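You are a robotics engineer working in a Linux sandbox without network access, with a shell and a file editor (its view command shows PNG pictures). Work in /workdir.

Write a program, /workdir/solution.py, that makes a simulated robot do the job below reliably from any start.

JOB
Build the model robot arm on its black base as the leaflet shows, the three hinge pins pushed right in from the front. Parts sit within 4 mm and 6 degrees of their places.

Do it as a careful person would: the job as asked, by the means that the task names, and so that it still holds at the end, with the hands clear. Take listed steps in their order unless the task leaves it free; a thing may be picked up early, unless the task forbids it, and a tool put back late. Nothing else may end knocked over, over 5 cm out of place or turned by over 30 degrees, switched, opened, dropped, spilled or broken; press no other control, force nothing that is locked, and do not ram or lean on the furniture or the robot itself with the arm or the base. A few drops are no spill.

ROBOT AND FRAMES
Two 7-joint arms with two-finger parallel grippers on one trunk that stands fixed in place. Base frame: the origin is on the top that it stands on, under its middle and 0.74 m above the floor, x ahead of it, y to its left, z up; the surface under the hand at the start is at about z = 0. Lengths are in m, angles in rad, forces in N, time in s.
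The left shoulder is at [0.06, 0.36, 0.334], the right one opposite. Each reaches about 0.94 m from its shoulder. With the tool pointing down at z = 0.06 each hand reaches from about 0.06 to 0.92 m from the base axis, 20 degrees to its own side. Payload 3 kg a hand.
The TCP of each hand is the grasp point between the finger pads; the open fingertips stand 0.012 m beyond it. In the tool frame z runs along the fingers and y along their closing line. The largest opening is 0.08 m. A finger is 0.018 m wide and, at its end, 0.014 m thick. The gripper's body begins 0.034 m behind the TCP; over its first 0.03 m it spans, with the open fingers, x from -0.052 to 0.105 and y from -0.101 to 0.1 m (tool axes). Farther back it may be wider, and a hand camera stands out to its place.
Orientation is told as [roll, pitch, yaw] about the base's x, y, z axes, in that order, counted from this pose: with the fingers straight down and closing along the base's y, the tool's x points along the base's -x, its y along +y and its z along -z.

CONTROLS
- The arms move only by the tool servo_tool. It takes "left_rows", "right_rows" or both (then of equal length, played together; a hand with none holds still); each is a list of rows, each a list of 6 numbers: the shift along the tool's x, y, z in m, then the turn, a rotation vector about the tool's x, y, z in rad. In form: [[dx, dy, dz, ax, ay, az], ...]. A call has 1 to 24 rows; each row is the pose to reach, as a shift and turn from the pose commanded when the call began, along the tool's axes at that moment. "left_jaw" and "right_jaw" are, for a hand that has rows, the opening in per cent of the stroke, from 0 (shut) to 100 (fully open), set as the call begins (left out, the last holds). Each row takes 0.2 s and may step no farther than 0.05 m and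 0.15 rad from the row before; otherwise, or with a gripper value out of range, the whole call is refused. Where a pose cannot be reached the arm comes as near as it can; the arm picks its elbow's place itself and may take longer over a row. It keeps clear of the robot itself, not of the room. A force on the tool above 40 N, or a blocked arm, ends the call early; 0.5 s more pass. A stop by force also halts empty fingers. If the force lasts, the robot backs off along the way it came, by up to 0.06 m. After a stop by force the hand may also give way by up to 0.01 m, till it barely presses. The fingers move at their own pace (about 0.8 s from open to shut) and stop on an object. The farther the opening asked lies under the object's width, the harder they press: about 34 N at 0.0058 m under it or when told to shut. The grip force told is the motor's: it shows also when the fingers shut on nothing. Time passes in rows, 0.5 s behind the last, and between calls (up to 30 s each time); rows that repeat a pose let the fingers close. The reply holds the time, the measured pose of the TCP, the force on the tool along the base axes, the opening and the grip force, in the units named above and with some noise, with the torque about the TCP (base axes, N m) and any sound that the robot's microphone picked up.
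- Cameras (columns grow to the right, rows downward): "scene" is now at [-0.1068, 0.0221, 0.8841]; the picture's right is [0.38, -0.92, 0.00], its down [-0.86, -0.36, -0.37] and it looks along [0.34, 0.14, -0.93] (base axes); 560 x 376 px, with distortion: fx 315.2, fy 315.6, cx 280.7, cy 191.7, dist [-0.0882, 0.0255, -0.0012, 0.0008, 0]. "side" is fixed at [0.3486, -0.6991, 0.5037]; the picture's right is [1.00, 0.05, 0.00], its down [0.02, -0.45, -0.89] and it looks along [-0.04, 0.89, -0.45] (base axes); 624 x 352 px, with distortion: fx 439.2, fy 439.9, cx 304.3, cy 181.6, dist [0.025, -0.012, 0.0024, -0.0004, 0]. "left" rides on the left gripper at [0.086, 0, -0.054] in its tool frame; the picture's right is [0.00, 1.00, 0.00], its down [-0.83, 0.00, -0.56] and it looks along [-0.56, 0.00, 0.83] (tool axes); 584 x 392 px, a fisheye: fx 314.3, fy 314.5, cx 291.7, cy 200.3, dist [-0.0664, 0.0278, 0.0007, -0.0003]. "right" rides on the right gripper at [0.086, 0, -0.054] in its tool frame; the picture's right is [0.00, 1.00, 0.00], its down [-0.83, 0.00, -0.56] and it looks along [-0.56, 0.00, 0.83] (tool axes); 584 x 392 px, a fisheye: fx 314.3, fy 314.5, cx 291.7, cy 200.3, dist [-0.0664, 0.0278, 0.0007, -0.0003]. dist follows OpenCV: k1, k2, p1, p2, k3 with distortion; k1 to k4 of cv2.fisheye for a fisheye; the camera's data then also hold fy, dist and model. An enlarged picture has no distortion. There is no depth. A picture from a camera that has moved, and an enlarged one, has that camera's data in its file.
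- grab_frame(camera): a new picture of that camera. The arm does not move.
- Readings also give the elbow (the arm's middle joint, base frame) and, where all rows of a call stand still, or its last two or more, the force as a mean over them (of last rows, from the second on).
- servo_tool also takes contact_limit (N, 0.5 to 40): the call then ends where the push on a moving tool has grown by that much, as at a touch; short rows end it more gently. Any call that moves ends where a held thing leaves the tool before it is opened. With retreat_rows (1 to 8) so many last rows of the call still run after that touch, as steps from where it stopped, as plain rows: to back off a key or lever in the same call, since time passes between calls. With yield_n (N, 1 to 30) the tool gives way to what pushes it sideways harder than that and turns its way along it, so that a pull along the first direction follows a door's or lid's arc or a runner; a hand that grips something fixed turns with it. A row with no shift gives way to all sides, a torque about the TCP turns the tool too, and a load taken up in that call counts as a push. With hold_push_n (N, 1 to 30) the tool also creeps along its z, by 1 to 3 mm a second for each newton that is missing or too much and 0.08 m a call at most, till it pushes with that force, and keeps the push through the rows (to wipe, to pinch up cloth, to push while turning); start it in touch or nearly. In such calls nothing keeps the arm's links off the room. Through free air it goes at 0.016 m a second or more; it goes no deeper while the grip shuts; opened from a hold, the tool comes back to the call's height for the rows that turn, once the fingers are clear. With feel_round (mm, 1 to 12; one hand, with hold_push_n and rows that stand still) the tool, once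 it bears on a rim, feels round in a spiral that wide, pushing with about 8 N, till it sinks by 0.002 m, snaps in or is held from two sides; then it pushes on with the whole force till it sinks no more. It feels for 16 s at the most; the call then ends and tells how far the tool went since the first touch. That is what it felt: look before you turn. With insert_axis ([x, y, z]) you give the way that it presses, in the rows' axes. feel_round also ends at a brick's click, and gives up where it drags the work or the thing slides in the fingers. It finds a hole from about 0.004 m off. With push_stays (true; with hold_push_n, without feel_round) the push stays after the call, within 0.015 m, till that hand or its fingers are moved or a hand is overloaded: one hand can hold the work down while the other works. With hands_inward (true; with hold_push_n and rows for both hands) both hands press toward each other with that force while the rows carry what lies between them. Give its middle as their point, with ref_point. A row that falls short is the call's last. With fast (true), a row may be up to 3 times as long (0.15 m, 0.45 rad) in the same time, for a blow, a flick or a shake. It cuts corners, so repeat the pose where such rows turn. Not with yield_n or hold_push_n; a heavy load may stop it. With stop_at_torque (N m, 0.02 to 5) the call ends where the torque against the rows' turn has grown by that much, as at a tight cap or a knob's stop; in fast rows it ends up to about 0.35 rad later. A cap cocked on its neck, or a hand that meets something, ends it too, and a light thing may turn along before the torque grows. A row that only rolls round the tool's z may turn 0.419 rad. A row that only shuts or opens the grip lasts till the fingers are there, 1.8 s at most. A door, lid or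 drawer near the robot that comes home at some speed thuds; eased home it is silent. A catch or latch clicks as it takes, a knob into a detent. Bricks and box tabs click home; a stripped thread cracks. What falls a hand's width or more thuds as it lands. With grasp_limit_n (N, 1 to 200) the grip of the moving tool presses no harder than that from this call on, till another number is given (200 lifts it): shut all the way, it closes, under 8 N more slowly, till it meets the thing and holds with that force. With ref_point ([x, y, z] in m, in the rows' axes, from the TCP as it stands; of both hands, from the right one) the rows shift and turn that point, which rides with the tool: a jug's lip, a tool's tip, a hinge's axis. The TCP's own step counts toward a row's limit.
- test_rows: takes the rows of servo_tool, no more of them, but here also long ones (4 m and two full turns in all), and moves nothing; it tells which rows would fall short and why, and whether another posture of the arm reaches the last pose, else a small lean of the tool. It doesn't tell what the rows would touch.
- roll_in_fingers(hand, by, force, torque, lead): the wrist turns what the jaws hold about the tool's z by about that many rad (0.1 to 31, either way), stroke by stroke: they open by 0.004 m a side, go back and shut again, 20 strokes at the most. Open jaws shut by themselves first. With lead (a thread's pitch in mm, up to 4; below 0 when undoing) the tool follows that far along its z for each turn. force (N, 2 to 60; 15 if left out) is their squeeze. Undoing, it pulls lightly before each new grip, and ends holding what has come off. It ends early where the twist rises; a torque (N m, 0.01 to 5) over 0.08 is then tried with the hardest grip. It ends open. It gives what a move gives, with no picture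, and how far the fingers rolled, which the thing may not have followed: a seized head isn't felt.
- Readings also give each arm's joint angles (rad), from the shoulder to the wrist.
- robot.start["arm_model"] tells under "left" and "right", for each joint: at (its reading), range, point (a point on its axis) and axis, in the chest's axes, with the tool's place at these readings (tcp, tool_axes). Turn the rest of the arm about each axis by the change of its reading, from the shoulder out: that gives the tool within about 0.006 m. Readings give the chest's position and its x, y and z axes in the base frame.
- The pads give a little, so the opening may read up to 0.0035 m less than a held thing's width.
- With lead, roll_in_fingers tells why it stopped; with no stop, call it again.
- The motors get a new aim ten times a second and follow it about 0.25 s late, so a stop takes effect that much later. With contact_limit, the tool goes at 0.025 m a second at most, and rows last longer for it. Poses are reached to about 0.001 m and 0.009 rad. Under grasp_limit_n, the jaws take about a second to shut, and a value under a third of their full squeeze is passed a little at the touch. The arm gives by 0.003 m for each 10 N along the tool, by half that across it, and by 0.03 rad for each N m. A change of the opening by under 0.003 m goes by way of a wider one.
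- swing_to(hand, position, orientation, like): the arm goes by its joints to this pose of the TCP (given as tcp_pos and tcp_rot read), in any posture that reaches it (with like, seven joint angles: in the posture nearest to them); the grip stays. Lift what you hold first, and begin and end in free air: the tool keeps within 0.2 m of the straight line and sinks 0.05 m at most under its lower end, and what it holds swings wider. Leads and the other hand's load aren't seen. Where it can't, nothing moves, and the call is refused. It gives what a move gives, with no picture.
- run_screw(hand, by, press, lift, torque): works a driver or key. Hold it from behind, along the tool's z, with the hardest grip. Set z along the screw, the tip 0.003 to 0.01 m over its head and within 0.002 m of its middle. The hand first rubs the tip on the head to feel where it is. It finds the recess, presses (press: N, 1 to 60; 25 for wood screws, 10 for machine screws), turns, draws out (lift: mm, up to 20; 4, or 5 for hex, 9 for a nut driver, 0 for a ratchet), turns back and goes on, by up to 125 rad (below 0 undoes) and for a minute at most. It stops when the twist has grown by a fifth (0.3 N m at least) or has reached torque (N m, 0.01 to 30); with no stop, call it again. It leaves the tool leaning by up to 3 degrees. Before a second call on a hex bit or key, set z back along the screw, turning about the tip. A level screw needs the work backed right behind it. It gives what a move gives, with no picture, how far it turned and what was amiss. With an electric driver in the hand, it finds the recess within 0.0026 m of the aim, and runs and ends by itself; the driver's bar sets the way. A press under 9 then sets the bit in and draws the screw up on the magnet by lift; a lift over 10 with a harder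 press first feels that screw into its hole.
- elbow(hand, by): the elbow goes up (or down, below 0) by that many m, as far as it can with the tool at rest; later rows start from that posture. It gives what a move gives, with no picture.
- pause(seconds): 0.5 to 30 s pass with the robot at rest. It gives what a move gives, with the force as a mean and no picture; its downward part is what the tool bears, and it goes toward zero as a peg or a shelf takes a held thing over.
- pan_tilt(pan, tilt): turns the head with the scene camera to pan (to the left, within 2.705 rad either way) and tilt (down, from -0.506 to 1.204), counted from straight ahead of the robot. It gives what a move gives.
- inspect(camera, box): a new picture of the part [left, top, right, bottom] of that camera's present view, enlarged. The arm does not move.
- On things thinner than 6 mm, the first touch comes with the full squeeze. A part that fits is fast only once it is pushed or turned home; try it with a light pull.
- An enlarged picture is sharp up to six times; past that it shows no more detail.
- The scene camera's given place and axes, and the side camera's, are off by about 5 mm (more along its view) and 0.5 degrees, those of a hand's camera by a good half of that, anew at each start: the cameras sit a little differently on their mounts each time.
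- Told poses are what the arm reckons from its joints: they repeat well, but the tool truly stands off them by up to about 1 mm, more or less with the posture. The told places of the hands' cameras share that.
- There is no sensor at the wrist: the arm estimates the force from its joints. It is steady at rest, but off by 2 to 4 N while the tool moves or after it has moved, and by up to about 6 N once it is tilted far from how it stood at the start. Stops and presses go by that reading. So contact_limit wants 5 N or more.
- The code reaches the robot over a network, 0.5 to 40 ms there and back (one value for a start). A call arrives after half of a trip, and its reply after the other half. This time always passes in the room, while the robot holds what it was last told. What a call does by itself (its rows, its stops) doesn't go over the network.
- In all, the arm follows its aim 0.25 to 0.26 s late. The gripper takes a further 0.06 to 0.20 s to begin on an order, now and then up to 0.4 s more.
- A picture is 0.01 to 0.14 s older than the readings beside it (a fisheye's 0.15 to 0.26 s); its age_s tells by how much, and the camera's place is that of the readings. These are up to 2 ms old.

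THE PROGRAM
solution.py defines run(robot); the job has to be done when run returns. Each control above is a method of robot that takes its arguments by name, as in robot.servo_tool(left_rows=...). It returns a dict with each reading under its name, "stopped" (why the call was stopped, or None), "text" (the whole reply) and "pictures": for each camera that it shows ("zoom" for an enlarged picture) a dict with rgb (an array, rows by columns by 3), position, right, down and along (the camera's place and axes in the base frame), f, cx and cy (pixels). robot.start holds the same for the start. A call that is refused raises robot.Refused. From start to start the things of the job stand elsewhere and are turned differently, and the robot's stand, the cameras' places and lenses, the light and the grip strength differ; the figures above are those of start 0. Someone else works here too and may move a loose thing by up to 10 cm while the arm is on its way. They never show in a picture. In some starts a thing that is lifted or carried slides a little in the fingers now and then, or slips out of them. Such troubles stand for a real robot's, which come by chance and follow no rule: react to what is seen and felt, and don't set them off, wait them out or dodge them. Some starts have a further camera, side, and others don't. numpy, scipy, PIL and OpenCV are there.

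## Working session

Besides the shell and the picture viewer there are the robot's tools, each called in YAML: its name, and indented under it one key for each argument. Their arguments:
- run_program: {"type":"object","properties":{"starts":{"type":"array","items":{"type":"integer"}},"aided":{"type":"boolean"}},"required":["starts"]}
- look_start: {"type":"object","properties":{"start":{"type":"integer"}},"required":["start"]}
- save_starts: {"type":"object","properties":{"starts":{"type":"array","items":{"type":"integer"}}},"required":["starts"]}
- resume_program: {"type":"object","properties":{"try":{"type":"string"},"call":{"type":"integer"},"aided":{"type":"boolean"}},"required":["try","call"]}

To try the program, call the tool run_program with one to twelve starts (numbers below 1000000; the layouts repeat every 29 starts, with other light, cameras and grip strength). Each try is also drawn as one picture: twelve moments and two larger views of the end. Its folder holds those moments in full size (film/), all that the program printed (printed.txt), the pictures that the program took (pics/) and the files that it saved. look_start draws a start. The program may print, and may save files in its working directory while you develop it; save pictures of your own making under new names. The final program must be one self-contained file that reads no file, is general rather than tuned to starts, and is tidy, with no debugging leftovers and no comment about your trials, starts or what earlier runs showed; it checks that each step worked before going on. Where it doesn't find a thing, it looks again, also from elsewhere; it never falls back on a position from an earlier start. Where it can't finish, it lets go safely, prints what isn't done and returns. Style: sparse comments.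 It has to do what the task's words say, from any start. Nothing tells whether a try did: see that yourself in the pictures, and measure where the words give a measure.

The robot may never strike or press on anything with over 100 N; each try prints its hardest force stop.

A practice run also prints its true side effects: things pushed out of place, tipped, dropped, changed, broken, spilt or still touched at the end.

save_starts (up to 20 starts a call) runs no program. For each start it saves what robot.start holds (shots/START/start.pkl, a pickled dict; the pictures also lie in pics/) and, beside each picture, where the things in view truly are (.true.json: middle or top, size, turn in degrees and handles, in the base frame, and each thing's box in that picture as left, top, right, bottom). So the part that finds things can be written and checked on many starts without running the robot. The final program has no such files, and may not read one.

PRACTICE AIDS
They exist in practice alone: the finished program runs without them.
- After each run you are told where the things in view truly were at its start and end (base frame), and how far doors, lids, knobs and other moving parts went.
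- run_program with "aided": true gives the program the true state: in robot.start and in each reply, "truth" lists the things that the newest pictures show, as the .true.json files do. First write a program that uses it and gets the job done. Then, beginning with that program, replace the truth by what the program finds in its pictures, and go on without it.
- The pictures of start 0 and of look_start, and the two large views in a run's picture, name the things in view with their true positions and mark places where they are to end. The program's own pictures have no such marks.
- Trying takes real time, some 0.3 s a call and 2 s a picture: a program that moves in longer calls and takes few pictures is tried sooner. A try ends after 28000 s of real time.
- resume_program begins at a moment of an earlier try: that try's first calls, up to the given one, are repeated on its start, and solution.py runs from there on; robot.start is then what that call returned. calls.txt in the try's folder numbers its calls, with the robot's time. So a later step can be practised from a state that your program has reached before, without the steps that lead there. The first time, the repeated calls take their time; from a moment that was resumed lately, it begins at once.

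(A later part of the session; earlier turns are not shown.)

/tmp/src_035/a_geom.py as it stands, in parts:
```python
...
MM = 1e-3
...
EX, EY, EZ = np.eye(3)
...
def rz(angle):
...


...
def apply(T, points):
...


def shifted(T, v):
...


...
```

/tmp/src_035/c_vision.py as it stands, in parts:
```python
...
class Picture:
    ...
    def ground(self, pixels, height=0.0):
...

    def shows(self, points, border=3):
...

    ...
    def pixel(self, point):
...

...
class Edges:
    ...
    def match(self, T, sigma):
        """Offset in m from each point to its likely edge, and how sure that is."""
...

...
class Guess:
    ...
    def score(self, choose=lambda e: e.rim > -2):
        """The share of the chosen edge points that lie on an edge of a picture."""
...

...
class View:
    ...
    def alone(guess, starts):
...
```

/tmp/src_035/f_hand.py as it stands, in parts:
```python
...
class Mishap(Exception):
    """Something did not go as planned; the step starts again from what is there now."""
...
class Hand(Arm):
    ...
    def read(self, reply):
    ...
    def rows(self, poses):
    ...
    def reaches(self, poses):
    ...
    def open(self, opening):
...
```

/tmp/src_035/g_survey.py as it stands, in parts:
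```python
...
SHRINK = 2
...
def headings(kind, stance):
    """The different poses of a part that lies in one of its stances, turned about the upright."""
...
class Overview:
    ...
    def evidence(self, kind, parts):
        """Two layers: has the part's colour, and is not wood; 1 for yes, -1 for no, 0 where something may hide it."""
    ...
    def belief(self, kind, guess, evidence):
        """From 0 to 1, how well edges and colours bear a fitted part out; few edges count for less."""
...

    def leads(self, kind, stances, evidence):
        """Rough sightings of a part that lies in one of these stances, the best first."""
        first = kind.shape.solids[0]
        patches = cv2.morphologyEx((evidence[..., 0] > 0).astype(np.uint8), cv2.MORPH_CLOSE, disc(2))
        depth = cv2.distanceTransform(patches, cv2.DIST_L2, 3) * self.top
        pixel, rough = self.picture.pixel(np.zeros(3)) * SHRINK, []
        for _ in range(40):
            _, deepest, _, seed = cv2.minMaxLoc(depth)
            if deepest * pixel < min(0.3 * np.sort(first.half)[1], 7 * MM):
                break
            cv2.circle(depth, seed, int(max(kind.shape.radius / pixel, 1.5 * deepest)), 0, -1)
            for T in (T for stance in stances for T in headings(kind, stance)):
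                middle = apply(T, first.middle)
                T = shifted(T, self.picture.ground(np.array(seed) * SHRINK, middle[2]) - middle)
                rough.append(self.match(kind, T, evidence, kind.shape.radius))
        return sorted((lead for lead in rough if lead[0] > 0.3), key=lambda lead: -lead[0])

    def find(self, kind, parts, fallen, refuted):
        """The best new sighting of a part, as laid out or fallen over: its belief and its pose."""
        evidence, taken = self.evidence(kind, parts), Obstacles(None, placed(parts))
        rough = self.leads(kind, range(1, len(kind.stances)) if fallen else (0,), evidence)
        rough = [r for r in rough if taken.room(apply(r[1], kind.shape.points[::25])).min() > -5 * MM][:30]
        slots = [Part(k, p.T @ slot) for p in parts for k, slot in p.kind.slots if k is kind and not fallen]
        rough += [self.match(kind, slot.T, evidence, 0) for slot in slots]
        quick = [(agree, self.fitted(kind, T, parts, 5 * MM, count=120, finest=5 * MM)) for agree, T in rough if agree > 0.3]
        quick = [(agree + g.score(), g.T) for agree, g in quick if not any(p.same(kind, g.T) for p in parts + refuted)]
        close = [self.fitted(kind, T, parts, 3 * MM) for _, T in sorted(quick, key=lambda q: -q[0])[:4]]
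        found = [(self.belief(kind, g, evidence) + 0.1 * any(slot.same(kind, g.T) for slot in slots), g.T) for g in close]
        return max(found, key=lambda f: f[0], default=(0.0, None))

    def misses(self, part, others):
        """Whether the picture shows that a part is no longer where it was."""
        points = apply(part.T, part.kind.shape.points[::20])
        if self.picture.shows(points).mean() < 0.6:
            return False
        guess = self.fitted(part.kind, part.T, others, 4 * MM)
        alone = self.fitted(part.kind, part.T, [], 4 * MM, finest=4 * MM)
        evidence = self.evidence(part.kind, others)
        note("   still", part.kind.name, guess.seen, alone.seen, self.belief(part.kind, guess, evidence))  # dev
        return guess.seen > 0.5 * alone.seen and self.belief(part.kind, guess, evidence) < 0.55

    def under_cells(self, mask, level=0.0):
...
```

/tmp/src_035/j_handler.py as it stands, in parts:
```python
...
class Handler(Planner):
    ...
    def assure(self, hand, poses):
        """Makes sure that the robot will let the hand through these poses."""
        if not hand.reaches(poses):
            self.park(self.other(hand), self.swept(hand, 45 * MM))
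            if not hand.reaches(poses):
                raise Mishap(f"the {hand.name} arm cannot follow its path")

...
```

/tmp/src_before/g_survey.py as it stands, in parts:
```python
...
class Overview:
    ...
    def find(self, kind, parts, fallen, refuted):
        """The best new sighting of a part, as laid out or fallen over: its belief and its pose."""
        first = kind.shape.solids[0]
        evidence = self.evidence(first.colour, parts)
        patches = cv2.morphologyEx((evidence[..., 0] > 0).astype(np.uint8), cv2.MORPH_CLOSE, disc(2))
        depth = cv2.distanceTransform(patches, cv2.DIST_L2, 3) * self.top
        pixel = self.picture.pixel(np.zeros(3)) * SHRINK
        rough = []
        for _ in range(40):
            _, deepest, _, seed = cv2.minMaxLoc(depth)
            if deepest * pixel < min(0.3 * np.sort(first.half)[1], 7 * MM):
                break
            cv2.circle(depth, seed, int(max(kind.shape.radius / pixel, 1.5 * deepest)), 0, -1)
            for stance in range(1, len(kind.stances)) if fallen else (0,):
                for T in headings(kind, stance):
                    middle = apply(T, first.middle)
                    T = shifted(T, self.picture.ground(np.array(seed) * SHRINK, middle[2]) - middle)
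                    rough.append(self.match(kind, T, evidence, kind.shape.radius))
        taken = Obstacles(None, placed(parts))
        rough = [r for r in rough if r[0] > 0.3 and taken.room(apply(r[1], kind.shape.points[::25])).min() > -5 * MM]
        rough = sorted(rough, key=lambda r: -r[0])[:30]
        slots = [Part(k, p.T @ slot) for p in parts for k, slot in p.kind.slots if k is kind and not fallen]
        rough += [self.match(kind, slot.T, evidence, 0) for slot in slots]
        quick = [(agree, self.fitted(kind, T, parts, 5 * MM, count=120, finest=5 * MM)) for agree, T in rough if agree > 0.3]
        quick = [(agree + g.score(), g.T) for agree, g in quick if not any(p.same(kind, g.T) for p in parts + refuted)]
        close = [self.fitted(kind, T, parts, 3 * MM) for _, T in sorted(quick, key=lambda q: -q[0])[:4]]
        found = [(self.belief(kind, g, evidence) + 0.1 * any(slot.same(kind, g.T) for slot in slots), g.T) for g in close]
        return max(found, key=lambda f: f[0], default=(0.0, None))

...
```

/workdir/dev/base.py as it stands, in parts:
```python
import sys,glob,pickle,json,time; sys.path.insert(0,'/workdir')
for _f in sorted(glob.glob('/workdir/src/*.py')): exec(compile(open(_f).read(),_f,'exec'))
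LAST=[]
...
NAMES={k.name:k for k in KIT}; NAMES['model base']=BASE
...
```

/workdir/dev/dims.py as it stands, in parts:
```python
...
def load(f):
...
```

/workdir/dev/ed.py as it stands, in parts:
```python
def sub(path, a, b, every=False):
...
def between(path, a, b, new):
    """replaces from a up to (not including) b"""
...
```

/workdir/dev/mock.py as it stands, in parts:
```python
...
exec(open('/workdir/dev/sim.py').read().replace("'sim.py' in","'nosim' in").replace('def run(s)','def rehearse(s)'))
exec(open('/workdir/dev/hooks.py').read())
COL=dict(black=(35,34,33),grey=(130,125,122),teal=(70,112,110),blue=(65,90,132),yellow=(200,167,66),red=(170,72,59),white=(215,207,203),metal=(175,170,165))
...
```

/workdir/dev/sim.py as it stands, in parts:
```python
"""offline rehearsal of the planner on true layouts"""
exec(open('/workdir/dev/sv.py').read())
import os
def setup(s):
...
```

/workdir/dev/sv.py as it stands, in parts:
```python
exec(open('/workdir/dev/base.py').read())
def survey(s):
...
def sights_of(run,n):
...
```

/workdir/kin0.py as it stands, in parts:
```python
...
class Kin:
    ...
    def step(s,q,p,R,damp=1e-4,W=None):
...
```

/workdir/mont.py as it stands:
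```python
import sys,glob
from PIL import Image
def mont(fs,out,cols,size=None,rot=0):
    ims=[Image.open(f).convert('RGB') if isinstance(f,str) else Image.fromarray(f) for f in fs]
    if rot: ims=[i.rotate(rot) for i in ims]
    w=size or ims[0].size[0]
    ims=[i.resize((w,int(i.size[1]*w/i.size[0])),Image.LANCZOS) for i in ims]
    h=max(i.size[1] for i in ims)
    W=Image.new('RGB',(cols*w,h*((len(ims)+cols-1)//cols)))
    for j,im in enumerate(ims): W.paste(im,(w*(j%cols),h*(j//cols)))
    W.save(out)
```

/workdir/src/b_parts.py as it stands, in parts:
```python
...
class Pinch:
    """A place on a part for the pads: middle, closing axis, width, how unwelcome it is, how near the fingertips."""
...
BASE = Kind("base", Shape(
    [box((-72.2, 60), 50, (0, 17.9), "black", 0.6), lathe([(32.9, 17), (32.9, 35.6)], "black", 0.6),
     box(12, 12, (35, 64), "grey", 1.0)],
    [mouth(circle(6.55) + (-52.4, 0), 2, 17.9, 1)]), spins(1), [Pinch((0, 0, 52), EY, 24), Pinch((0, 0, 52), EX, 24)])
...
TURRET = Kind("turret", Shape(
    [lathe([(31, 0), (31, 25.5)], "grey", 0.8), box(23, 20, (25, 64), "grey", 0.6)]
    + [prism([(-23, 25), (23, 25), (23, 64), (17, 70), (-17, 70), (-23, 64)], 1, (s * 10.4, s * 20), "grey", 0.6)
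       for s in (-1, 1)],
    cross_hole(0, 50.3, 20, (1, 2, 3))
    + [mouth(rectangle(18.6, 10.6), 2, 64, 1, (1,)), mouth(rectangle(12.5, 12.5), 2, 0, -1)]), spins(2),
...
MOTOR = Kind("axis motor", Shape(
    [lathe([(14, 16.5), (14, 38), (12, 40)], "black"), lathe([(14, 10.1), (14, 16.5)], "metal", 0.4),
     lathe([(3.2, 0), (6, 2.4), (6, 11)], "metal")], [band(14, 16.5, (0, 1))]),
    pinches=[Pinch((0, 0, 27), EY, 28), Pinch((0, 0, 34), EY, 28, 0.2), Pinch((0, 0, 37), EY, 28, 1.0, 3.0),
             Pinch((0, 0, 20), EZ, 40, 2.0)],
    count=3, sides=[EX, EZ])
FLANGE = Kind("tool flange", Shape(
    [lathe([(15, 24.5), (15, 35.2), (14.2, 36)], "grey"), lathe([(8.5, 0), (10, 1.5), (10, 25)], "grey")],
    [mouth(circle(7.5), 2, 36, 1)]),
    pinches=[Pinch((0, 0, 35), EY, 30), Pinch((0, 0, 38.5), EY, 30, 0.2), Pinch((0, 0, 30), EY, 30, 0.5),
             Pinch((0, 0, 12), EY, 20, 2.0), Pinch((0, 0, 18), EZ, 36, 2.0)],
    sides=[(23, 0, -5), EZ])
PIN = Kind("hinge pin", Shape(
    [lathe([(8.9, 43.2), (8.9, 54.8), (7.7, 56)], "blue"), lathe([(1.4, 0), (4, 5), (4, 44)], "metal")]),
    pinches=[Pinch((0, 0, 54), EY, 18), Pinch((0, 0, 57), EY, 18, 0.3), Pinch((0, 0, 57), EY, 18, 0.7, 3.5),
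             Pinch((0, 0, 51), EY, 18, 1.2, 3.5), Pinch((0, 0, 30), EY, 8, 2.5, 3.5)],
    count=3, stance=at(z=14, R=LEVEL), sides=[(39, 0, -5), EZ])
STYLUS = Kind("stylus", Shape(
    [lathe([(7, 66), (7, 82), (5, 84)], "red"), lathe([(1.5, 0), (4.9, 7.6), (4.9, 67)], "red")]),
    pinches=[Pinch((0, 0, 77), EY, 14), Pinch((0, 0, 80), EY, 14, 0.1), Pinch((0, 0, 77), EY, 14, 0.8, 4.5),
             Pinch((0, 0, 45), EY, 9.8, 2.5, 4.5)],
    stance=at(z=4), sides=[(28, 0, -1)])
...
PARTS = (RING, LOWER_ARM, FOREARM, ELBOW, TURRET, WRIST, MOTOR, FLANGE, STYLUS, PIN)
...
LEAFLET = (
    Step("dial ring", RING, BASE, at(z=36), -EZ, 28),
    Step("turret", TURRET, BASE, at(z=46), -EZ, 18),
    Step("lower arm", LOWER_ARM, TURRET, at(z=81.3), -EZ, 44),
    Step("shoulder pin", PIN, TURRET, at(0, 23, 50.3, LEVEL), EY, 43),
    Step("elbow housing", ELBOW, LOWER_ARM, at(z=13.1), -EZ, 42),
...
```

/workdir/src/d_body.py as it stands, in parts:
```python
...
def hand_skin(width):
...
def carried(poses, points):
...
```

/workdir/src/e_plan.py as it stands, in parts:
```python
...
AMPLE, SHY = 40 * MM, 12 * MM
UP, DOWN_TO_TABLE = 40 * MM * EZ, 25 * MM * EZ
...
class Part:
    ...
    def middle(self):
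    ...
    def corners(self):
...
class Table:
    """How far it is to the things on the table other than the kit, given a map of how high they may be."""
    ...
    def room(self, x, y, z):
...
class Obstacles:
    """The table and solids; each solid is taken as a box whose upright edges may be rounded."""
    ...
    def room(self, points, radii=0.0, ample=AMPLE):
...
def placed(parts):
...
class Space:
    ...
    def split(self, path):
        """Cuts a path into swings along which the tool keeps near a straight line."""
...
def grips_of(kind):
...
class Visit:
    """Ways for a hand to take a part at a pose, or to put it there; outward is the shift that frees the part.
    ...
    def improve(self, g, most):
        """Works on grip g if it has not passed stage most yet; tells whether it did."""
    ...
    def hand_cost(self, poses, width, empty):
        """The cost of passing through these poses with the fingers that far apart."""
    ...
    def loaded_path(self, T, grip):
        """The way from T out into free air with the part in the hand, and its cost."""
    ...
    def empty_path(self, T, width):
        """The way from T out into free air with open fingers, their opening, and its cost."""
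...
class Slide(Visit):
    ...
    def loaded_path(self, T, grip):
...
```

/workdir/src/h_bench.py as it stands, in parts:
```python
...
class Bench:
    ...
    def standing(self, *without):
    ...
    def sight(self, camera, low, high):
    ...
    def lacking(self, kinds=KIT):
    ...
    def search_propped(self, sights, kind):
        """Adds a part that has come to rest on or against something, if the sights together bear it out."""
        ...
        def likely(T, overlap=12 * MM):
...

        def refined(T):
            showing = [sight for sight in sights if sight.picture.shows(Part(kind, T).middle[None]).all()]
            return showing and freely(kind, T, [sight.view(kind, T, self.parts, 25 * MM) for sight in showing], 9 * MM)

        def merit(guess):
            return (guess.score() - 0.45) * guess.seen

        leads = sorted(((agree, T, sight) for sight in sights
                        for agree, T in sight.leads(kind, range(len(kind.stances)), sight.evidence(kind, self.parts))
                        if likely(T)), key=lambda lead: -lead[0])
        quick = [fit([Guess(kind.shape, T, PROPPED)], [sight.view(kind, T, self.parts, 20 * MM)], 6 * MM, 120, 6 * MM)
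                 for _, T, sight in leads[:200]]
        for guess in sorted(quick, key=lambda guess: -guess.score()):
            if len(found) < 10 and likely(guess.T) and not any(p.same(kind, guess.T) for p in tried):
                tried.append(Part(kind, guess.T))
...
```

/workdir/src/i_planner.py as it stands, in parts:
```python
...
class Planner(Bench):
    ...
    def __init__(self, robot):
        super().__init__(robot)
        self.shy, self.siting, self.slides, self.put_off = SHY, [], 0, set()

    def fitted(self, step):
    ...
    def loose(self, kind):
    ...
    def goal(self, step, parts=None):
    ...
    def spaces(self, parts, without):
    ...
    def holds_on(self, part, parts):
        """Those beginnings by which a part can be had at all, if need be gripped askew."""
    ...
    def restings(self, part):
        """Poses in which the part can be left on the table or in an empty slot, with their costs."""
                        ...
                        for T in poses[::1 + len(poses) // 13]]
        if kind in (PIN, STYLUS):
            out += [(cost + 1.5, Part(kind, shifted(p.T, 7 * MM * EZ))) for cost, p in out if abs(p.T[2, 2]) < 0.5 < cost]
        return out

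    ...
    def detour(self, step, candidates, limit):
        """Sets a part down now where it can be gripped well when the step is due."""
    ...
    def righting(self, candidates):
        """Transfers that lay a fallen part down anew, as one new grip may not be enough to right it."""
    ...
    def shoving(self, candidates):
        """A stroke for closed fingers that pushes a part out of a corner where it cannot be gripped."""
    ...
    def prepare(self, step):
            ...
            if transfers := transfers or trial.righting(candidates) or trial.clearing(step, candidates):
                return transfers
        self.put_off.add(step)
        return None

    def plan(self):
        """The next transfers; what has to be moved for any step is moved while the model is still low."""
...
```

```bash
cd /workdir && export OMP_NUM_THREADS=1 OPENBLAS_NUM_THREADS=1 && cat > /tmp/t23.py <<'E'
exec(open('/workdir/dev/sim.py').read().split("if __name__")[0])
def note(*a): pass
rng=np.random.default_rng(0); rows=[]
for run in sys.argv[2:]:
    S,P=sights_of(run,2 if os.path.exists(f'/workdir/runs/{run}/survey2.pkl') else 1)
    for s in S[:3]:
        for p in P:
            if p.kind not in PARTS or p.middle[2]>.05 or norm(p.middle[:2]-P[0].T[:2,3])<.07: continue
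            for moved in (0,1):
                q=Part(p.kind,shifted(p.T,moved*rng.uniform(.04,.09)*(rz(rng.uniform(0,7))@EX)))
                others=[o for o in P if o is not p]
                if moved and Obstacles(None,placed(others)).room(q.corners).min()<0: continue
                if s.picture.shows(apply(q.T,q.kind.shape.points[::20])).mean()<.6: continue
                g=s.fitted(q.kind,q.T,others,4*MM); a=s.fitted(q.kind,q.T,[],4*MM,finest=4*MM)
                if g.seen<=.5*a.seen: continue
                ev=s.evidence(q.kind,others)
                rows.append((run,s.camera.name,p.kind.name,moved,g.score(),g.seen,s.match(q.kind,g.T,ev,0)[0],s.belief(q.kind,g,ev)))
pickle.dump(rows,open(f'/tmp/miss{sys.argv[1]}.pkl','wb'))
E
(timeout 570 python /tmp/t23.py a 035_start7 035_start8 035_start11 035_start15 035_start18 034_start17 034_start16 & timeout 570 python /tmp/t23.py b 035_start19 035_start20 035_start21 034_start68 034_start1 034_start5 034_start2; wait); python - <<'E'
import pickle,numpy as np
R=pickle.load(open('/tmp/missa.pkl','rb'))+pickle.load(open('/tmp/missb.pkl','rb'))
print(len(R),sum(r[3] for r in R))
f=lambda r:print(r[0][2:],r[1],r[2],'score %.2f seen %d match %.2f belief %.2f'%r[4:])
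print('true but low'); [f(r) for r in R if not r[3] and r[7]<.6]
print('moved but high'); [f(r) for r in sorted([r for r in R if r[3]],key=lambda r:-r[7])[:8]]
print('moved high score'); [f(r) for r in sorted([r for r in R if r[3]],key=lambda r:-r[4])[:6]]
E
```

```text
330 134
true but low
5_start11 scene axis motor score 0.60 seen 113 match 0.58 belief 0.59
5_start15 scene tool flange score 0.83 seen 147 match 0.32 belief 0.56
5_start15 right hinge pin score 0.69 seen 58 match 0.36 belief 0.53
5_start15 right tool flange score 0.59 seen 133 match 0.37 belief 0.47
5_start15 right hinge pin score 0.47 seen 85 match 0.22 belief 0.23
4_start16 right stylus score 0.68 seen 67 match 0.41 belief 0.59
4_start16 right forearm score 0.59 seen 177 match 0.76 belief 0.58
4_start16 right axis motor score 0.60 seen 97 match 0.46 belief 0.59
4_start16 right hinge pin score 0.57 seen 74 match 0.39 belief 0.48
4_start16 right tool flange score 0.67 seen 100 match 0.11 belief 0.15
4_start68 scene hinge pin score 0.51 seen 78 match 0.55 belief 0.50
4_start68 right hinge pin score 0.35 seen 76 match 0.28 belief 0.22
4_start2 left turret score 0.60 seen 216 match 0.87 belief 0.59
4_start2 right hinge pin score 0.69 seen 57 match 0.29 belief 0.42
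moved but high
5_start15 scene tool flange score 0.37 seen 149 match 0.48 belief 0.38
5_start11 right wrist housing score 0.45 seen 110 match 0.29 belief 0.29
4_start16 scene tool flange score 0.35 seen 152 match 0.29 belief 0.23
4_start5 scene lower arm score 0.33 seen 240 match 0.26 belief 0.19
5_start20 right stylus score 0.18 seen 102 match 0.07 belief 0.03
5_start18 scene lower arm score 0.21 seen 240 match 0.06 belief 0.03
5_start18 left lower arm score 0.17 seen 212 match 0.07 belief 0.03
5_start19 scene elbow housing score 0.35 seen 333 match 0.03 belief 0.02
moved high score
5_start11 right wrist housing score 0.45 seen 110 match 0.29 belief 0.29
5_start15 scene tool flange score 0.37 seen 149 match 0.48 belief 0.38
5_start19 scene elbow housing score 0.35 seen 333 match 0.03 belief 0.02
4_start16 scene tool flange score 0.35 seen 152 match 0.29 belief 0.23
4_start5 scene lower arm score 0.33 seen 240 match 0.26 belief 0.19
5_start7 scene lower arm score 0.30 seen 184 match -0.45 belief 0.00
```

```bash
cd /workdir && export OMP_NUM_THREADS=1 OPENBLAS_NUM_THREADS=1 && cat > /tmp/e5.py <<'E'
exec(open('/workdir/dev/ed.py').read())
sub('src/g_survey.py','''        evidence = self.evidence(part.kind, others)
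        note("   still", part.kind.name, guess.seen, alone.seen, self.belief(part.kind, guess, evidence))  # dev
        return guess.seen > 0.5 * alone.seen and self.belief(part.kind, guess, evidence) < 0.55
''','''        belief = self.belief(part.kind, guess, self.evidence(part.kind, others))
        note("   still", part.kind.name, guess.seen, alone.seen, guess.score(), belief)  # dev
        return guess.seen > 0.5 * alone.seen and guess.score() < 0.62 and belief < (0.55 if part.kind is BASE else 0.44)
''')
sub('src/g_survey.py','''    def leads(self, kind, stances, evidence):
        """Rough sightings of a part that lies in one of these stances, the best first."""
        first = kind.shape.solids[0]
''','''    def leads(self, kind, stances, evidence):
        """Rough sightings of a part that lies in one of these stances: a list for each patch of its colour."""
        first = kind.shape.solids[0]
''')
sub('src/g_survey.py','''        pixel, rough = self.picture.pixel(np.zeros(3)) * SHRINK, []
''','''        pixel = self.picture.pixel(np.zeros(3)) * SHRINK
''')
between('src/g_survey.py','''            for T in (T for stance in stances for T in headings(kind, stance)):''','''    def find(''','''            rough = []
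            for T in (T for stance in stances for T in headings(kind, stance)):
                middle = apply(T, first.middle)
                T = shifted(T, self.picture.ground(np.array(seed) * SHRINK, middle[2]) - middle)
                rough.append(self.match(kind, T, evidence, kind.shape.radius))
            yield sorted(rough, key=lambda lead: -lead[0])

''')
sub('src/g_survey.py','''        rough = self.leads(kind, range(1, len(kind.stances)) if fallen else (0,), evidence)
        rough = [r for r in rough if taken.room(apply(r[1], kind.shape.points[::25])).min() > -5 * MM][:30]
''','''        patches = self.leads(kind, range(1, len(kind.stances)) if fallen else (0,), evidence)
        rough = sorted((lead for patch in patches for lead in patch if lead[0] > 0.3), key=lambda lead: -lead[0])
        rough = [r for r in rough if taken.room(apply(r[1], kind.shape.points[::25])).min() > -5 * MM][:30]
''')
sub('src/h_bench.py','''        leads = sorted(((agree, T, sight) for sight in sights
                        for agree, T in sight.leads(kind, range(len(kind.stances)), sight.evidence(kind, self.parts))
                        if likely(T)), key=lambda lead: -lead[0])
''','''        leads = sorted(((agree - 0.012 * rank, T, sight) for sight in sights
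                        for patch in sight.leads(kind, range(len(kind.stances)), sight.evidence(kind, self.parts))
                        for rank, (agree, T) in enumerate(patch) if agree > 0.2 and likely(T)), key=lambda lead: -lead[0])
''')
E
python /tmp/e5.py; sed -n '/def leads/,/def find/p' src/g_survey.py; cat /tmp/t4.py
```

```text
    def leads(self, kind, stances, evidence):
        """Rough sightings of a part that lies in one of these stances: a list for each patch of its colour."""
        first = kind.shape.solids[0]
        patches = cv2.morphologyEx((evidence[..., 0] > 0).astype(np.uint8), cv2.MORPH_CLOSE, disc(2))
        depth = cv2.distanceTransform(patches, cv2.DIST_L2, 3) * self.top
        pixel = self.picture.pixel(np.zeros(3)) * SHRINK
        for _ in range(40):
            _, deepest, _, seed = cv2.minMaxLoc(depth)
            if deepest * pixel < min(0.3 * np.sort(first.half)[1], 7 * MM):
                break
            cv2.circle(depth, seed, int(max(kind.shape.radius / pixel, 1.5 * deepest)), 0, -1)
            rough = []
            for T in (T for stance in stances for T in headings(kind, stance)):
                middle = apply(T, first.middle)
                T = shifted(T, self.picture.ground(np.array(seed) * SHRINK, middle[2]) - middle)
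                rough.append(self.match(kind, T, evidence, kind.shape.radius))
            yield sorted(rough, key=lambda lead: -lead[0])

    def find(self, kind, parts, fallen, refuted):
exec(open('/workdir/dev/sim.py').read())
VERB=1
def note(*a): print(*[f"{x:.2f}" if isinstance(x,(float,np.floating)) else x for x in a])
for run,n,kind in (('034_start1',2,FLANGE),('034_start68',2,PIN),('034_start68',2,MOTOR),('034_start1',2,TURRET),('034_start1',2,MOTOR)):
    j=setup(int(run[9:])%29)
    S,P=sights_of(run,n); j.table=Table(pickle.load(open(f'/workdir/runs/{run}/map.pkl','rb'))[0])
    if run!='034_start1': P=[p for p in P if not(p.kind is kind and p.middle[2]<.03 and p.middle[1]<-.2)]
    j.parts=P
    t=time.time(); j.search_propped(S,kind); print(time.time()-t)
```

```bash
cd /workdir && export OMP_NUM_THREADS=1 OPENBLAS_NUM_THREADS=1 && cat > /tmp/t24.py <<'E'
exec(open('/workdir/dev/sim.py').read().split("if __name__")[0])
def note(*a):
    if a[0]=='  propped': print(a[1],a[2],[x[0] for x in a[3]],a[4])
    elif a[0]=='  plan': print(a)
cases={'a':(('035_start20',3,PIN),('035_start20',5,PIN),('034_start1',2,FLANGE)),'b':(('034_start68',2,PIN),('034_start68',2,MOTOR),('034_start1',2,TURRET),('034_start1',2,MOTOR))}
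for run,n,kind in cases[sys.argv[1]]:
    j=setup(int(run[9:])%29)
    S,P=sights_of(run,n); j.table=Table(pickle.load(open(f'/workdir/runs/{run}/map.pkl','rb'))[0])
    if run=='034_start68': P=[p for p in P if not(p.kind is kind and p.middle[2]<.03 and p.middle[1]<-.2)]
    j.parts=P
    t=time.time(); j.search_propped(S,kind); print(run,round(time.time()-t))
    if run=='035_start20' and n==3 and not j.lacking([PIN]):
        end=pickle.load(open(f'/workdir/runs/{run}/end.pkl','rb')); steps={s.title:s for s in LEAFLET}
        pin=j.parts[-1]; j.parts=[Part(NAMES[k],T,st and steps[st]) for k,st,T in end if st or k!='hinge pin']+[pin]
        for _ in range(4):
            tr=j.plan()
            if not tr: print('none'); break
            t=tr[0]; print(t.part.kind.name,t.goal.step and t.goal.step.title,t.take.T[:3,2],t.put.T[:3,2],t.goal.T[:3,2],t.goal.middle)
            if t.goal.step: break
            t.part.moves+=1; t.part.T=shifted(t.goal.T,-t.goal.corners[:,2].min()*EZ)
E
(timeout 570 python /tmp/t24.py a >/tmp/o1 2>&1 & timeout 570 python /tmp/t24.py b > /tmp/o2 2>&1; wait); cat /tmp/o1 /tmp/o2 | cut -c1-250
```

```text
hinge pin 334 [0.85, 0.86, 0.4, 0.5, 0.39, 0.39, 0.3, 0.37, 0.55, 0.45, 0.87, 0.88, 0.86, 0.88] (0.8754616736153505, array([0.459, 0.48 , 0.029]), array([-0.005, -0.003, -1.   ]))
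035_start20 5
('  plan', 'wrist pin', 12.0, inf, 0)
('  plan', 'wrist pin', 4.0, inf, 0)
('  plan', 'wrist pin', -4.0, inf, 0)
('  plan', 'wrist pin', -10.0, inf, 0)
('  plan', 'tool flange', 12.0, np.float64(0.4307267434002906), 1)
('  plan', 'stylus', 12.0, np.float64(-0.573170998783732), 1)
('  plan', 'wrist pin', 12.0, inf, 0)
('  plan', 'wrist pin', 4.0, inf, 0)
('  plan', 'wrist pin', -4.0, inf, 0)
('  plan', 'wrist pin', -10.0, inf, 0)
none
hinge pin 330 [0.9, 0.44, 0.36, 0.36, 0.45, 0.32, 0.35, 0.57, 0.31, 0.38, 0.56, 0.87, 0.86, 0.87] (0.897144340967489, array([0.459, 0.48 , 0.029]), array([-0.003,  0.003, -1.   ]))
035_start20 5
tool flange 134 [0.69, 0.57, 0.35, 0.61, 0.41, 0.52, 0.43, 0.48, 0.62, 0.48, 0.73, 0.72, 0.73, 0.72] (0.7257938256172163, array([ 0.29 , -0.101,  0.019]), array([-0.41 ,  0.857, -0.312]))
034_start1 6
hinge pin 477 [0.82, 0.55, 0.59, 0.63, 0.79, 0.7, 0.5, 0.51, 0.46, 0.48, 0.83, 0.83, 0.83, 0.82] (0.8318794522071685, array([ 0.31 , -0.277,  0.015]), array([-0.941,  0.22 , -0.258]))
034_start68 5
axis motor 297 [0.22, 0.25, 0.72, 0.73, 0.32, 0.5, 0.43, 0.59, 0.45, 0.62, 0.74, 0.74, 0.74, 0.74] (0.7351013637992732, array([ 0.356, -0.286,  0.015]), array([ 0.255, -0.967,  0.009]))
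034_start68 5
turret 72 [0.26, 0.25, 0.32, 0.25, 0.27, 0.32, 0.25, 0.29, 0.28, 0.31, 0.33, 0.35, 0.35, 0.34] None
034_start1 11
axis motor 129 [0.16, 0.21, 0.19, 0.51, 0.69, 0.27, 0.43, 0.56, 0.24, 0.35, 0.57, 0.69, 0.77, 0.69] (0.5118957883167372, array([ 0.373, -0.   ,  0.034]), array([0.904, 0.424, 0.05 ]))
034_start1 4
```

```bash
cd /workdir && export OMP_NUM_THREADS=1 OPENBLAS_NUM_THREADS=1 && cat > /tmp/t25.py <<'E'
exec(open('/workdir/dev/sim.py').read().split("if __name__")[0])
run='035_start20'
j=setup(20); j.table=Table(pickle.load(open(f'/workdir/runs/{run}/map.pkl','rb'))[0])
end=pickle.load(open(f'/workdir/runs/{run}/end.pkl','rb')); steps={s.title:s for s in LEAFLET}
pin=Part(PIN,shifted(PIN.stances[2],np.array([.46,.479,0])))
j.parts=[Part(NAMES[k],T,st and steps[st]) for k,st,T in end if st or k!='hinge pin']+[pin]
G=grips_of(PIN); print(len(G))
sp=j.spaces(j.standing(),pin)[0]
def firm(v):
    for st in range(3):
        for g in range(len(v.grips)):
            if np.isfinite(v.least[g]): v.improve(g,st)
    return v.least
a=firm(Visit(sp,pin,UP,True))
for g in np.flatnonzero(np.isfinite(a)): print('take',G[g].T[:3,2].round(2),G[g].T[:3,0].round(2),G[g].T[:3,3]*1e3,round(a[g],1))
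R=[r for r in j.restings(pin) if abs(r[1].T[2,2])<.5]
print(len(R))
for c,r in R[-3:]:
    b=firm(Visit(sp,r,DOWN_TO_TABLE,False))
    print(c,r.middle,[(G[g].T[2,2].round(2),round(b[g],1)) for g in np.flatnonzero(np.isfinite(b)) if G[g].width<.01])
E
timeout 500 python /tmp/t25.py | cut -c1-400
sed 's#/workdir/src/#/tmp/src_035/#' dev/base.py > /tmp/base_old.py; sed 's#/workdir/dev/base.py#/tmp/base_old.py#' dev/sv.py > /tmp/sv_old.py; sed 's#/workdir/dev/sv.py#/tmp/sv_old.py#' dev/sim.py > /tmp/sim_old.py; sed -e 's#/workdir/dev/sim.py#/tmp/sim_old.py#' -e "s#('034_start68',2,PIN),('034_start68',2,MOTOR),##" /tmp/t24.py > /tmp/t24o.py; timeout 200 python /tmp/t24o.py b | cut -c1-250
```

```text
211
take [0.09 0.   1.  ] [ 1.    0.   -0.09] [-0.61   0.    23.027] -0.4
take [0.09 0.   1.  ] [-1.    0.    0.09] [-0.61   0.    23.027] -0.3
take [0.17 0.   0.98] [ 0.98  0.   -0.17] [-1.216  0.    23.106] -0.4
take [0.17 0.   0.98] [-0.98  0.    0.17] [-1.216  0.    23.106] -0.3
take [0.26 0.   0.97] [ 0.97  0.   -0.26] [-1.812  0.    23.239] -0.3
take [0.26 0.   0.97] [-0.97  0.    0.26] [-1.812  0.    23.239] -0.3
take [0.34 0.   0.94] [ 0.94  0.   -0.34] [-2.394  0.    23.422] -0.3
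take [0.34 0.   0.94] [-0.94  0.    0.34] [-2.394  0.    23.422] -0.2
take [0.42 0.   0.91] [ 0.91  0.   -0.42] [-2.958  0.    23.656] -0.1
take [0.42 0.   0.91] [-0.91  0.    0.42] [-2.958  0.    23.656] -0.2
take [0.5  0.   0.87] [ 0.87  0.   -0.5 ] [-3.5    0.    23.938] -0.0
take [0.5  0.   0.87] [-0.87  0.    0.5 ] [-3.5    0.    23.938] -0.1
take [0.57 0.   0.82] [ 0.82  0.   -0.57] [-4.015  0.    24.266] -0.2
take [0.57 0.   0.82] [-0.82  0.    0.57] [-4.015  0.    24.266] 0.4
take [0.64 0.   0.77] [ 0.77  0.   -0.64] [-4.5    0.    24.638] 0.1
take [0.71 0.   0.71] [ 0.71  0.   -0.71] [-4.95  0.   25.05] 0.2
take [0.77 0.   0.64] [ 0.64  0.   -0.77] [-5.362  0.    25.5  ] 0.2
take [0.82 0.   0.57] [ 0.57  0.   -0.82] [-5.734  0.    25.985] 0.6
take [0.87 0.   0.5 ] [ 0.5   0.   -0.87] [-6.062  0.    26.5  ] 1.5
102
2.5 [ 0.56  -0.24   0.014] [(np.float64(0.71), np.float64(3.0)), (np.float64(0.64), np.float64(1.5)), (np.float64(0.57), np.float64(0.6)), (np.float64(0.5), np.float64(-0.0)), (np.float64(0.42), np.float64(-0.1)), (np.float64(0.34), np.float64(-0.1)), (np.float64(0.34), np.float64(-0.2)), (np.float64(0.26), np.float64(-0.2)), (np.float64(0.26), np.float64(-0.1)), (np.float64(0.17), np.float64(-0.3
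2.5 [ 0.56  -0.24   0.014] [(np.float64(0.71), np.float64(1.8)), (np.float64(0.64), np.float64(0.7)), (np.float64(0.57), np.float64(0.4)), (np.float64(0.5), np.float64(0.3)), (np.float64(0.42), np.float64(0.0)), (np.float64(0.34), np.float64(-0.1)), (np.float64(0.34), np.float64(-0.1)), (np.float64(0.26), np.float64(-0.3)), (np.float64(0.26), np.float64(-0.1)), (np.float64(0.17), np.float64(-0.3))
2.5 [ 0.56  -0.24   0.014] [(np.float64(0.71), np.float64(1.8)), (np.float64(0.64), np.float64(0.8)), (np.float64(0.57), np.float64(0.7)), (np.float64(0.5), np.float64(0.5)), (np.float64(0.42), np.float64(0.3)), (np.float64(0.34), np.float64(-0.1)), (np.float64(0.26), np.float64(0.1)), (np.float64(0.26), np.float64(-0.2)), (np.float64(0.17), np.float64(-0.3)), (np.float64(0.17), np.float64(-0.2)),
turret 1 [0.32, 0.31, 0.31, 0.31] None
034_start1 8
axis motor 124 [0.16, 0.21, 0.19, 0.51, 0.27, 0.43, 0.56, 0.24, 0.35, 0.69, 0.57, 0.81, 0.81, 0.8] (0.5118957883167372, array([ 0.373, -0.   ,  0.034]), array([0.904, 0.424, 0.05 ]))
034_start1 4
```

```bash
cd /workdir && export OMP_NUM_THREADS=1 OPENBLAS_NUM_THREADS=1 && sed -i '/^G=grips_of/,$d' /tmp/t25.py && cat >> /tmp/t25.py <<'E'
print(j.holds_on(pin,j.standing()))
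tr=j.righting([pin]); print(tr and (tr[0].goal.T,tr[0].grip.T))
print(j.detour(LEAFLET[11],[pin],14))
R=j.restings(pin); print(sorted({(round(c,1),round(p.T[2,2],1),round(p.middle[2],3),*p.middle[:2].round(2)) for c,p in R}))
E
timeout 500 python /tmp/t25.py | sed 's/np.float64//g' | cut -c1-1200
```

```text
[(<__main__.Space object at 0x7f6540a92a50>, (<__main__.Visit object at 0x7f6540a92cf0>,), None)]
None
(inf, None)
[(0, (0.0), (0.014), (0.31), (-0.24)), (0, (-0.0), (0.014), (0.31), (-0.19)), (0, (-0.0), (0.014), (0.31), (-0.14)), (0, (0.0), (0.014), (0.32), (-0.19)), (0, (0.0), (0.014), (0.32), (-0.14)), ((1.0), (-1.0), (0.028), (0.44), (0.38)), ((1.0), (-1.0), (0.028), (0.46), (0.48)), ((1.0), (-1.0), (0.028), (0.54), (-0.34)), ((1.0), (-1.0), (0.028), (0.56), (-0.24)), ((1.0), (0.1), (0.007), (0.44), (0.38)), ((1.0), (0.1), (0.007), (0.46), (0.48)), ((1.0), (0.1), (0.007), (0.54), (-0.34)), ((1.0), (0.1), (0.007), (0.56), (-0.24)), ((2.5), (0.1), (0.014), (0.44), (0.38)), ((2.5), (0.1), (0.014), (0.46), (0.48)), ((2.5), (0.1), (0.014), (0.54), (-0.34)), ((2.5), (0.1), (0.014), (0.56), (-0.24))]
```

```bash
cd /workdir && export OMP_NUM_THREADS=1 OPENBLAS_NUM_THREADS=1 && sed -i '/^print(j.holds_on/,$d' /tmp/t25.py && cat >> /tmp/t25.py <<'E'
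G=grips_of(PIN); sp=j.spaces(j.standing(),pin)[0]
def firm(v):
    for g in range(len(v.grips)):
        while G[g].width<.01 and np.isfinite(v.least[g]) and v.improve(g,2): pass
    return [(float(G[g].T[2,2].round(2)),round(float(v.least[g]),1)) for g in np.flatnonzero(np.isfinite(v.least)) if G[g].width<.01]
print(firm(Visit(sp,pin,UP,True)))
R=[r for r in j.restings(pin) if abs(r[1].T[2,2])<.5 and r[0]>2 and r[1].middle[1]>.4]
for c,r in R[:3]:
    v=Visit(sp,r,DOWN_TO_TABLE,False); print(c,r.middle,firm(v))
g=[g for g in range(len(G)) if G[g].width<.01 and abs(G[g].T[2,2]-.5)<.01][0]
v=Visit(sp,r,DOWN_TO_TABLE,False); k=v.costs[g].argmin(); T=v.tools[g,k]; print(T, v.loaded_path(T,G[g])[0], v.empty_path(T,G[g].width)[0])
print([ (v.hand_cost([T,shifted(T,-75*MM*T[:3,2])],w,True), v.itself.room(carried(T[None],hand_skin(w))).min()) for w in (.026,.02,.015)])
E
timeout 500 python /tmp/t25.py | sed 's/np.float64//g' | cut -c1-700
```

```text
[(1.0, -0.4), (1.0, -0.3), (0.98, -0.4), (0.98, -0.3), (0.97, -0.3), (0.97, -0.3), (0.94, -0.3), (0.94, -0.2), (0.91, -0.1), (0.91, -0.2), (0.87, -0.0), (0.87, -0.1), (0.82, -0.2), (0.82, 0.4), (0.77, 0.1), (0.71, 0.2), (0.64, 0.2), (0.57, 0.6), (0.5, 1.5)]
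2.5 [0.46  0.48  0.014] [(0.71, 2.2), (0.64, 1.0), (0.57, 0.3), (0.5, 0.1), (0.42, 0.1), (0.34, 0.1), (0.34, 0.0), (0.26, -0.1), (0.26, -0.1), (0.17, -0.1), (0.17, -0.2), (0.09, -0.2), (0.09, -0.0), (0.0, 0.3), (0.0, -0.1), (-0.09, -0.3), (-0.09, -0.1), (-0.17, -0.4), (-0.17, -0.2), (-0.26, -0.4), (-0.26, -0.2), (-0.34, -0.4)]
2.5 [0.46  0.48  0.014] [(0.64, 1.3), (0.57, 0.6), (0.5, 0.3), (0.42, 0.0), (0.34, 0.1), (0.34, 0.0), (0.26, -0.1), (0.26, -0.0), (0.17, -0.1), (0.17, -0.1), (0.09, -0.1), (0.09, -0.0), (0.0, 0.1), (0.0, 0.3), (-0.09, -0.3), (-0.09, -0.2), (-0.17, -0.4), (-0.17, -0.2), (-0.26, -0.4), (-0.26, -0.2), (-0.34, -0.4)]
2.5 [0.46  0.48  0.014] [(0.71, 1.7), (0.64, 0.6), (0.57, 0.1), (0.5, 0.0), (0.42, -0.0), (0.34, -0.1), (0.26, 0.1), (0.26, -0.1), (0.17, 0.2), (0.17, -0.1), (0.09, -0.1), (0.09, -0.1), (0.0, -0.2), (0.0, -0.2), (-0.09, -0.3), (-0.09, -0.2), (-0.17, -0.3), (-0.17, -0.2), (-0.26, -0.4), (-0.26, -0.3), (-0.34, -0.4)]
[[-0.398 -0.866  0.303  0.459]
 [-0.689  0.5    0.525  0.478]
 [-0.606 -0.    -0.795  0.02 ]
 [ 0.     0.     0.     1.   ]] inf inf
[((inf), (0.005033795520240003)), ((inf), (0.003110847191444321)), ((inf), (0.0029057713659400228))]
```

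```bash
cd /workdir && export OMP_NUM_THREADS=1 OPENBLAS_NUM_THREADS=1 && cat > /tmp/e6.py <<'E'
exec(open('/workdir/dev/ed.py').read())
sub('src/i_planner.py','''        if kind in (PIN, STYLUS):
            out += [(cost + 1.5, Part(kind, shifted(p.T, 7 * MM * EZ))) for cost, p in out if abs(p.T[2, 2]) < 0.5 < cost]
''','''        if kind is PIN and part.T[2, 2] < -0.7:  # one that stands on its head is let go a little above the table
            out += [(cost + 1, Part(kind, shifted(p.T, 13 * MM * EZ))) for cost, p in out if cost >= 1 > 2 * abs(p.T[2, 2])]
''')
sub('src/b_parts.py','''Pinch((0, 0, 30), EY, 8, 2.5, 3.5)],''','''Pinch((0, 0, 30), EY, 8, 2.5, 3.5), Pinch((0, 0, 18), EY, 8, 3.0, 3.5)],''')
E
python /tmp/e6.py; sed -i '/^G=grips_of/,$d' /tmp/t25.py && cat >> /tmp/t25.py <<'E'
for xy in ((.46,.479),(.3,-.35),(.5,-.1),(.2,.1)):
    pin.T=shifted(PIN.stances[2],np.array([*xy,0])); pin.moves=0; pin.due=None; j.put_off=set()
    for _ in range(4):
        t0=time.time(); tr=j.plan()
        if not tr: print('none'); break
        t=tr[0]; print(t.part.kind.name,t.goal.step and t.goal.step.title,t.take.T[:3,2],t.put.T[:3,2],t.goal.T[:3,2],t.goal.middle,t.grip.T[2,3],round(time.time()-t0))
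        if t.goal.step: break
        t.part.moves+=1; t.part.T=shifted(t.goal.T,-t.goal.corners[:,2].min()*EZ)
E
timeout 500 python /tmp/t25.py | sed 's/np.float64//g' | cut -c1-700
```

```text
hinge pin None [-0.875 -0.235 -0.423] [ 0.534 -0.    -0.845] [0.992 0.    0.127] [0.46 0.48 0.02] 0.015041672167815106 4
hinge pin wrist pin [ 0.04  -0.    -0.999] [ 0.041  0.269 -0.962] [-0.985 -0.172  0.001] [0.313 0.029 0.199] 0.05730504509961681 1
hinge pin None [ 0.235 -0.875 -0.423] [ 0.267  0.463 -0.845] [0.496 0.859 0.127] [ 0.56 -0.24  0.02] 0.015041672167815106 5
hinge pin wrist pin [ 0.02   0.035 -0.999] [ 0.041  0.269 -0.962] [-0.985 -0.172  0.001] [0.313 0.029 0.199] 0.05730504509961681 0
hinge pin None [-0.235  0.875 -0.423] [ 0.267  0.463 -0.845] [0.496 0.859 0.127] [ 0.56 -0.24  0.02] 0.015041672167815106 5
hinge pin wrist pin [ 0.02   0.035 -0.999] [ 0.041  0.269 -0.962] [-0.985 -0.172  0.001] [0.313 0.029 0.199] 0.05730504509961681 0
hinge pin None [ 0.     0.906 -0.423] [ 0.534 -0.    -0.845] [0.992 0.    0.127] [0.46 0.48 0.02] 0.015041672167815106 5
hinge pin wrist pin [ 0.04  -0.    -0.999] [ 0.041  0.269 -0.962] [-0.985 -0.172  0.001] [0.313 0.029 0.199] 0.05730504509961681 0
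```

```bash
cd /workdir && export OMP_NUM_THREADS=1 OPENBLAS_NUM_THREADS=1 && cat > /tmp/e7.py <<'E'
exec(open('/workdir/dev/ed.py').read())
sub('src/i_planner.py','''        if kind is PIN and part.T[2, 2] < -0.7:  # one that stands on its head is let go a little above the table
            out += [(cost + 1, Part(kind, shifted(p.T, 13 * MM * EZ))) for cost, p in out if cost >= 1 > 2 * abs(p.T[2, 2])]
''','''        if kind is PIN and part.T[2, 2] < -0.7:  # held by its shaft, it has to be let go a little above the table
            out += [(cost + 1, Part(kind, shifted(p.T, 13 * MM * EZ))) for cost, p in out if p.middle[2] < 10 * MM]
''')
sub('src/i_planner.py','''        self.shy, self.siting, self.slides, self.put_off = SHY, [], 0, set()
''','''        self.shy, self.siting, self.put_off = SHY, [], set()
        self.slides = self.refusals = 0
''')
sub('src/i_planner.py','''            return transfers
        for ahead in [step, *later]:''','''            return transfers
        if self.refusals > 1 and (transfers := self.shoving(self.loose(step.kind))):
            self.refusals = 0
            return transfers
        for ahead in [step, *later]:''')
sub('src/j_handler.py','''            if not hand.reaches(poses):
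                raise Mishap(f"the {hand.name} arm cannot''','''            if not hand.reaches(poses):
                self.refusals += 1
                raise Mishap(f"the {hand.name} arm cannot''')
sub('dev/hooks.py','70 * 60','110 * 60')
E
python /tmp/e7.py; python build.py dev && python dev/lint.py; (timeout 560 python dev/mock.py 11 1 0 2>&1 | tail -4 | cut -c1-300 & timeout 560 python dev/mock.py 23 2 1 2>&1 | tail -4 | cut -c1-300; wait)
```

```text
2812 lines
unused globals ['dev_resume', 'run']
foreign attrs {'cache': 1086, 'process_time': 2762, 'time': 2762, 'as_matrix': 1325, 'as_rotvec': 59, 'vertices': 125, 'equations': 126, 'simplices': 159, 'pan_tilt': 1342, 'inspect': 1362, 'as_euler': 1482, 'ru_maxrss': 2811, 'strftime': 2811, 'neighbors': 133, 'default_rng': 1031, 'from_matrix': 1325, 'servo_tool': 1434, 'pause': 1452, 'swing_to': 1484, 'gmtime': 2811, 'uniform': 1033, 'test_rows': 1427, 'getrusage': 2811, 'RUSAGE_SELF': 2811, 'at': 1200, 'grab_frame': 1375, 'from_euler': 1408}
unused attrs ['mouths']
long lines 40
Not done: wrist pin
Not done: tool flange
Not done: stylus
11 1 truth: ['top motor', 'forearm', 'wrist housing', 'wrist pin', 'tool flange', 'stylus'] 140s
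Setback: the forearm has left the fingers
Setback: the forearm is not where it should be
Setback: the stylus has left the fingers
23 2 truth: [] 170s
```

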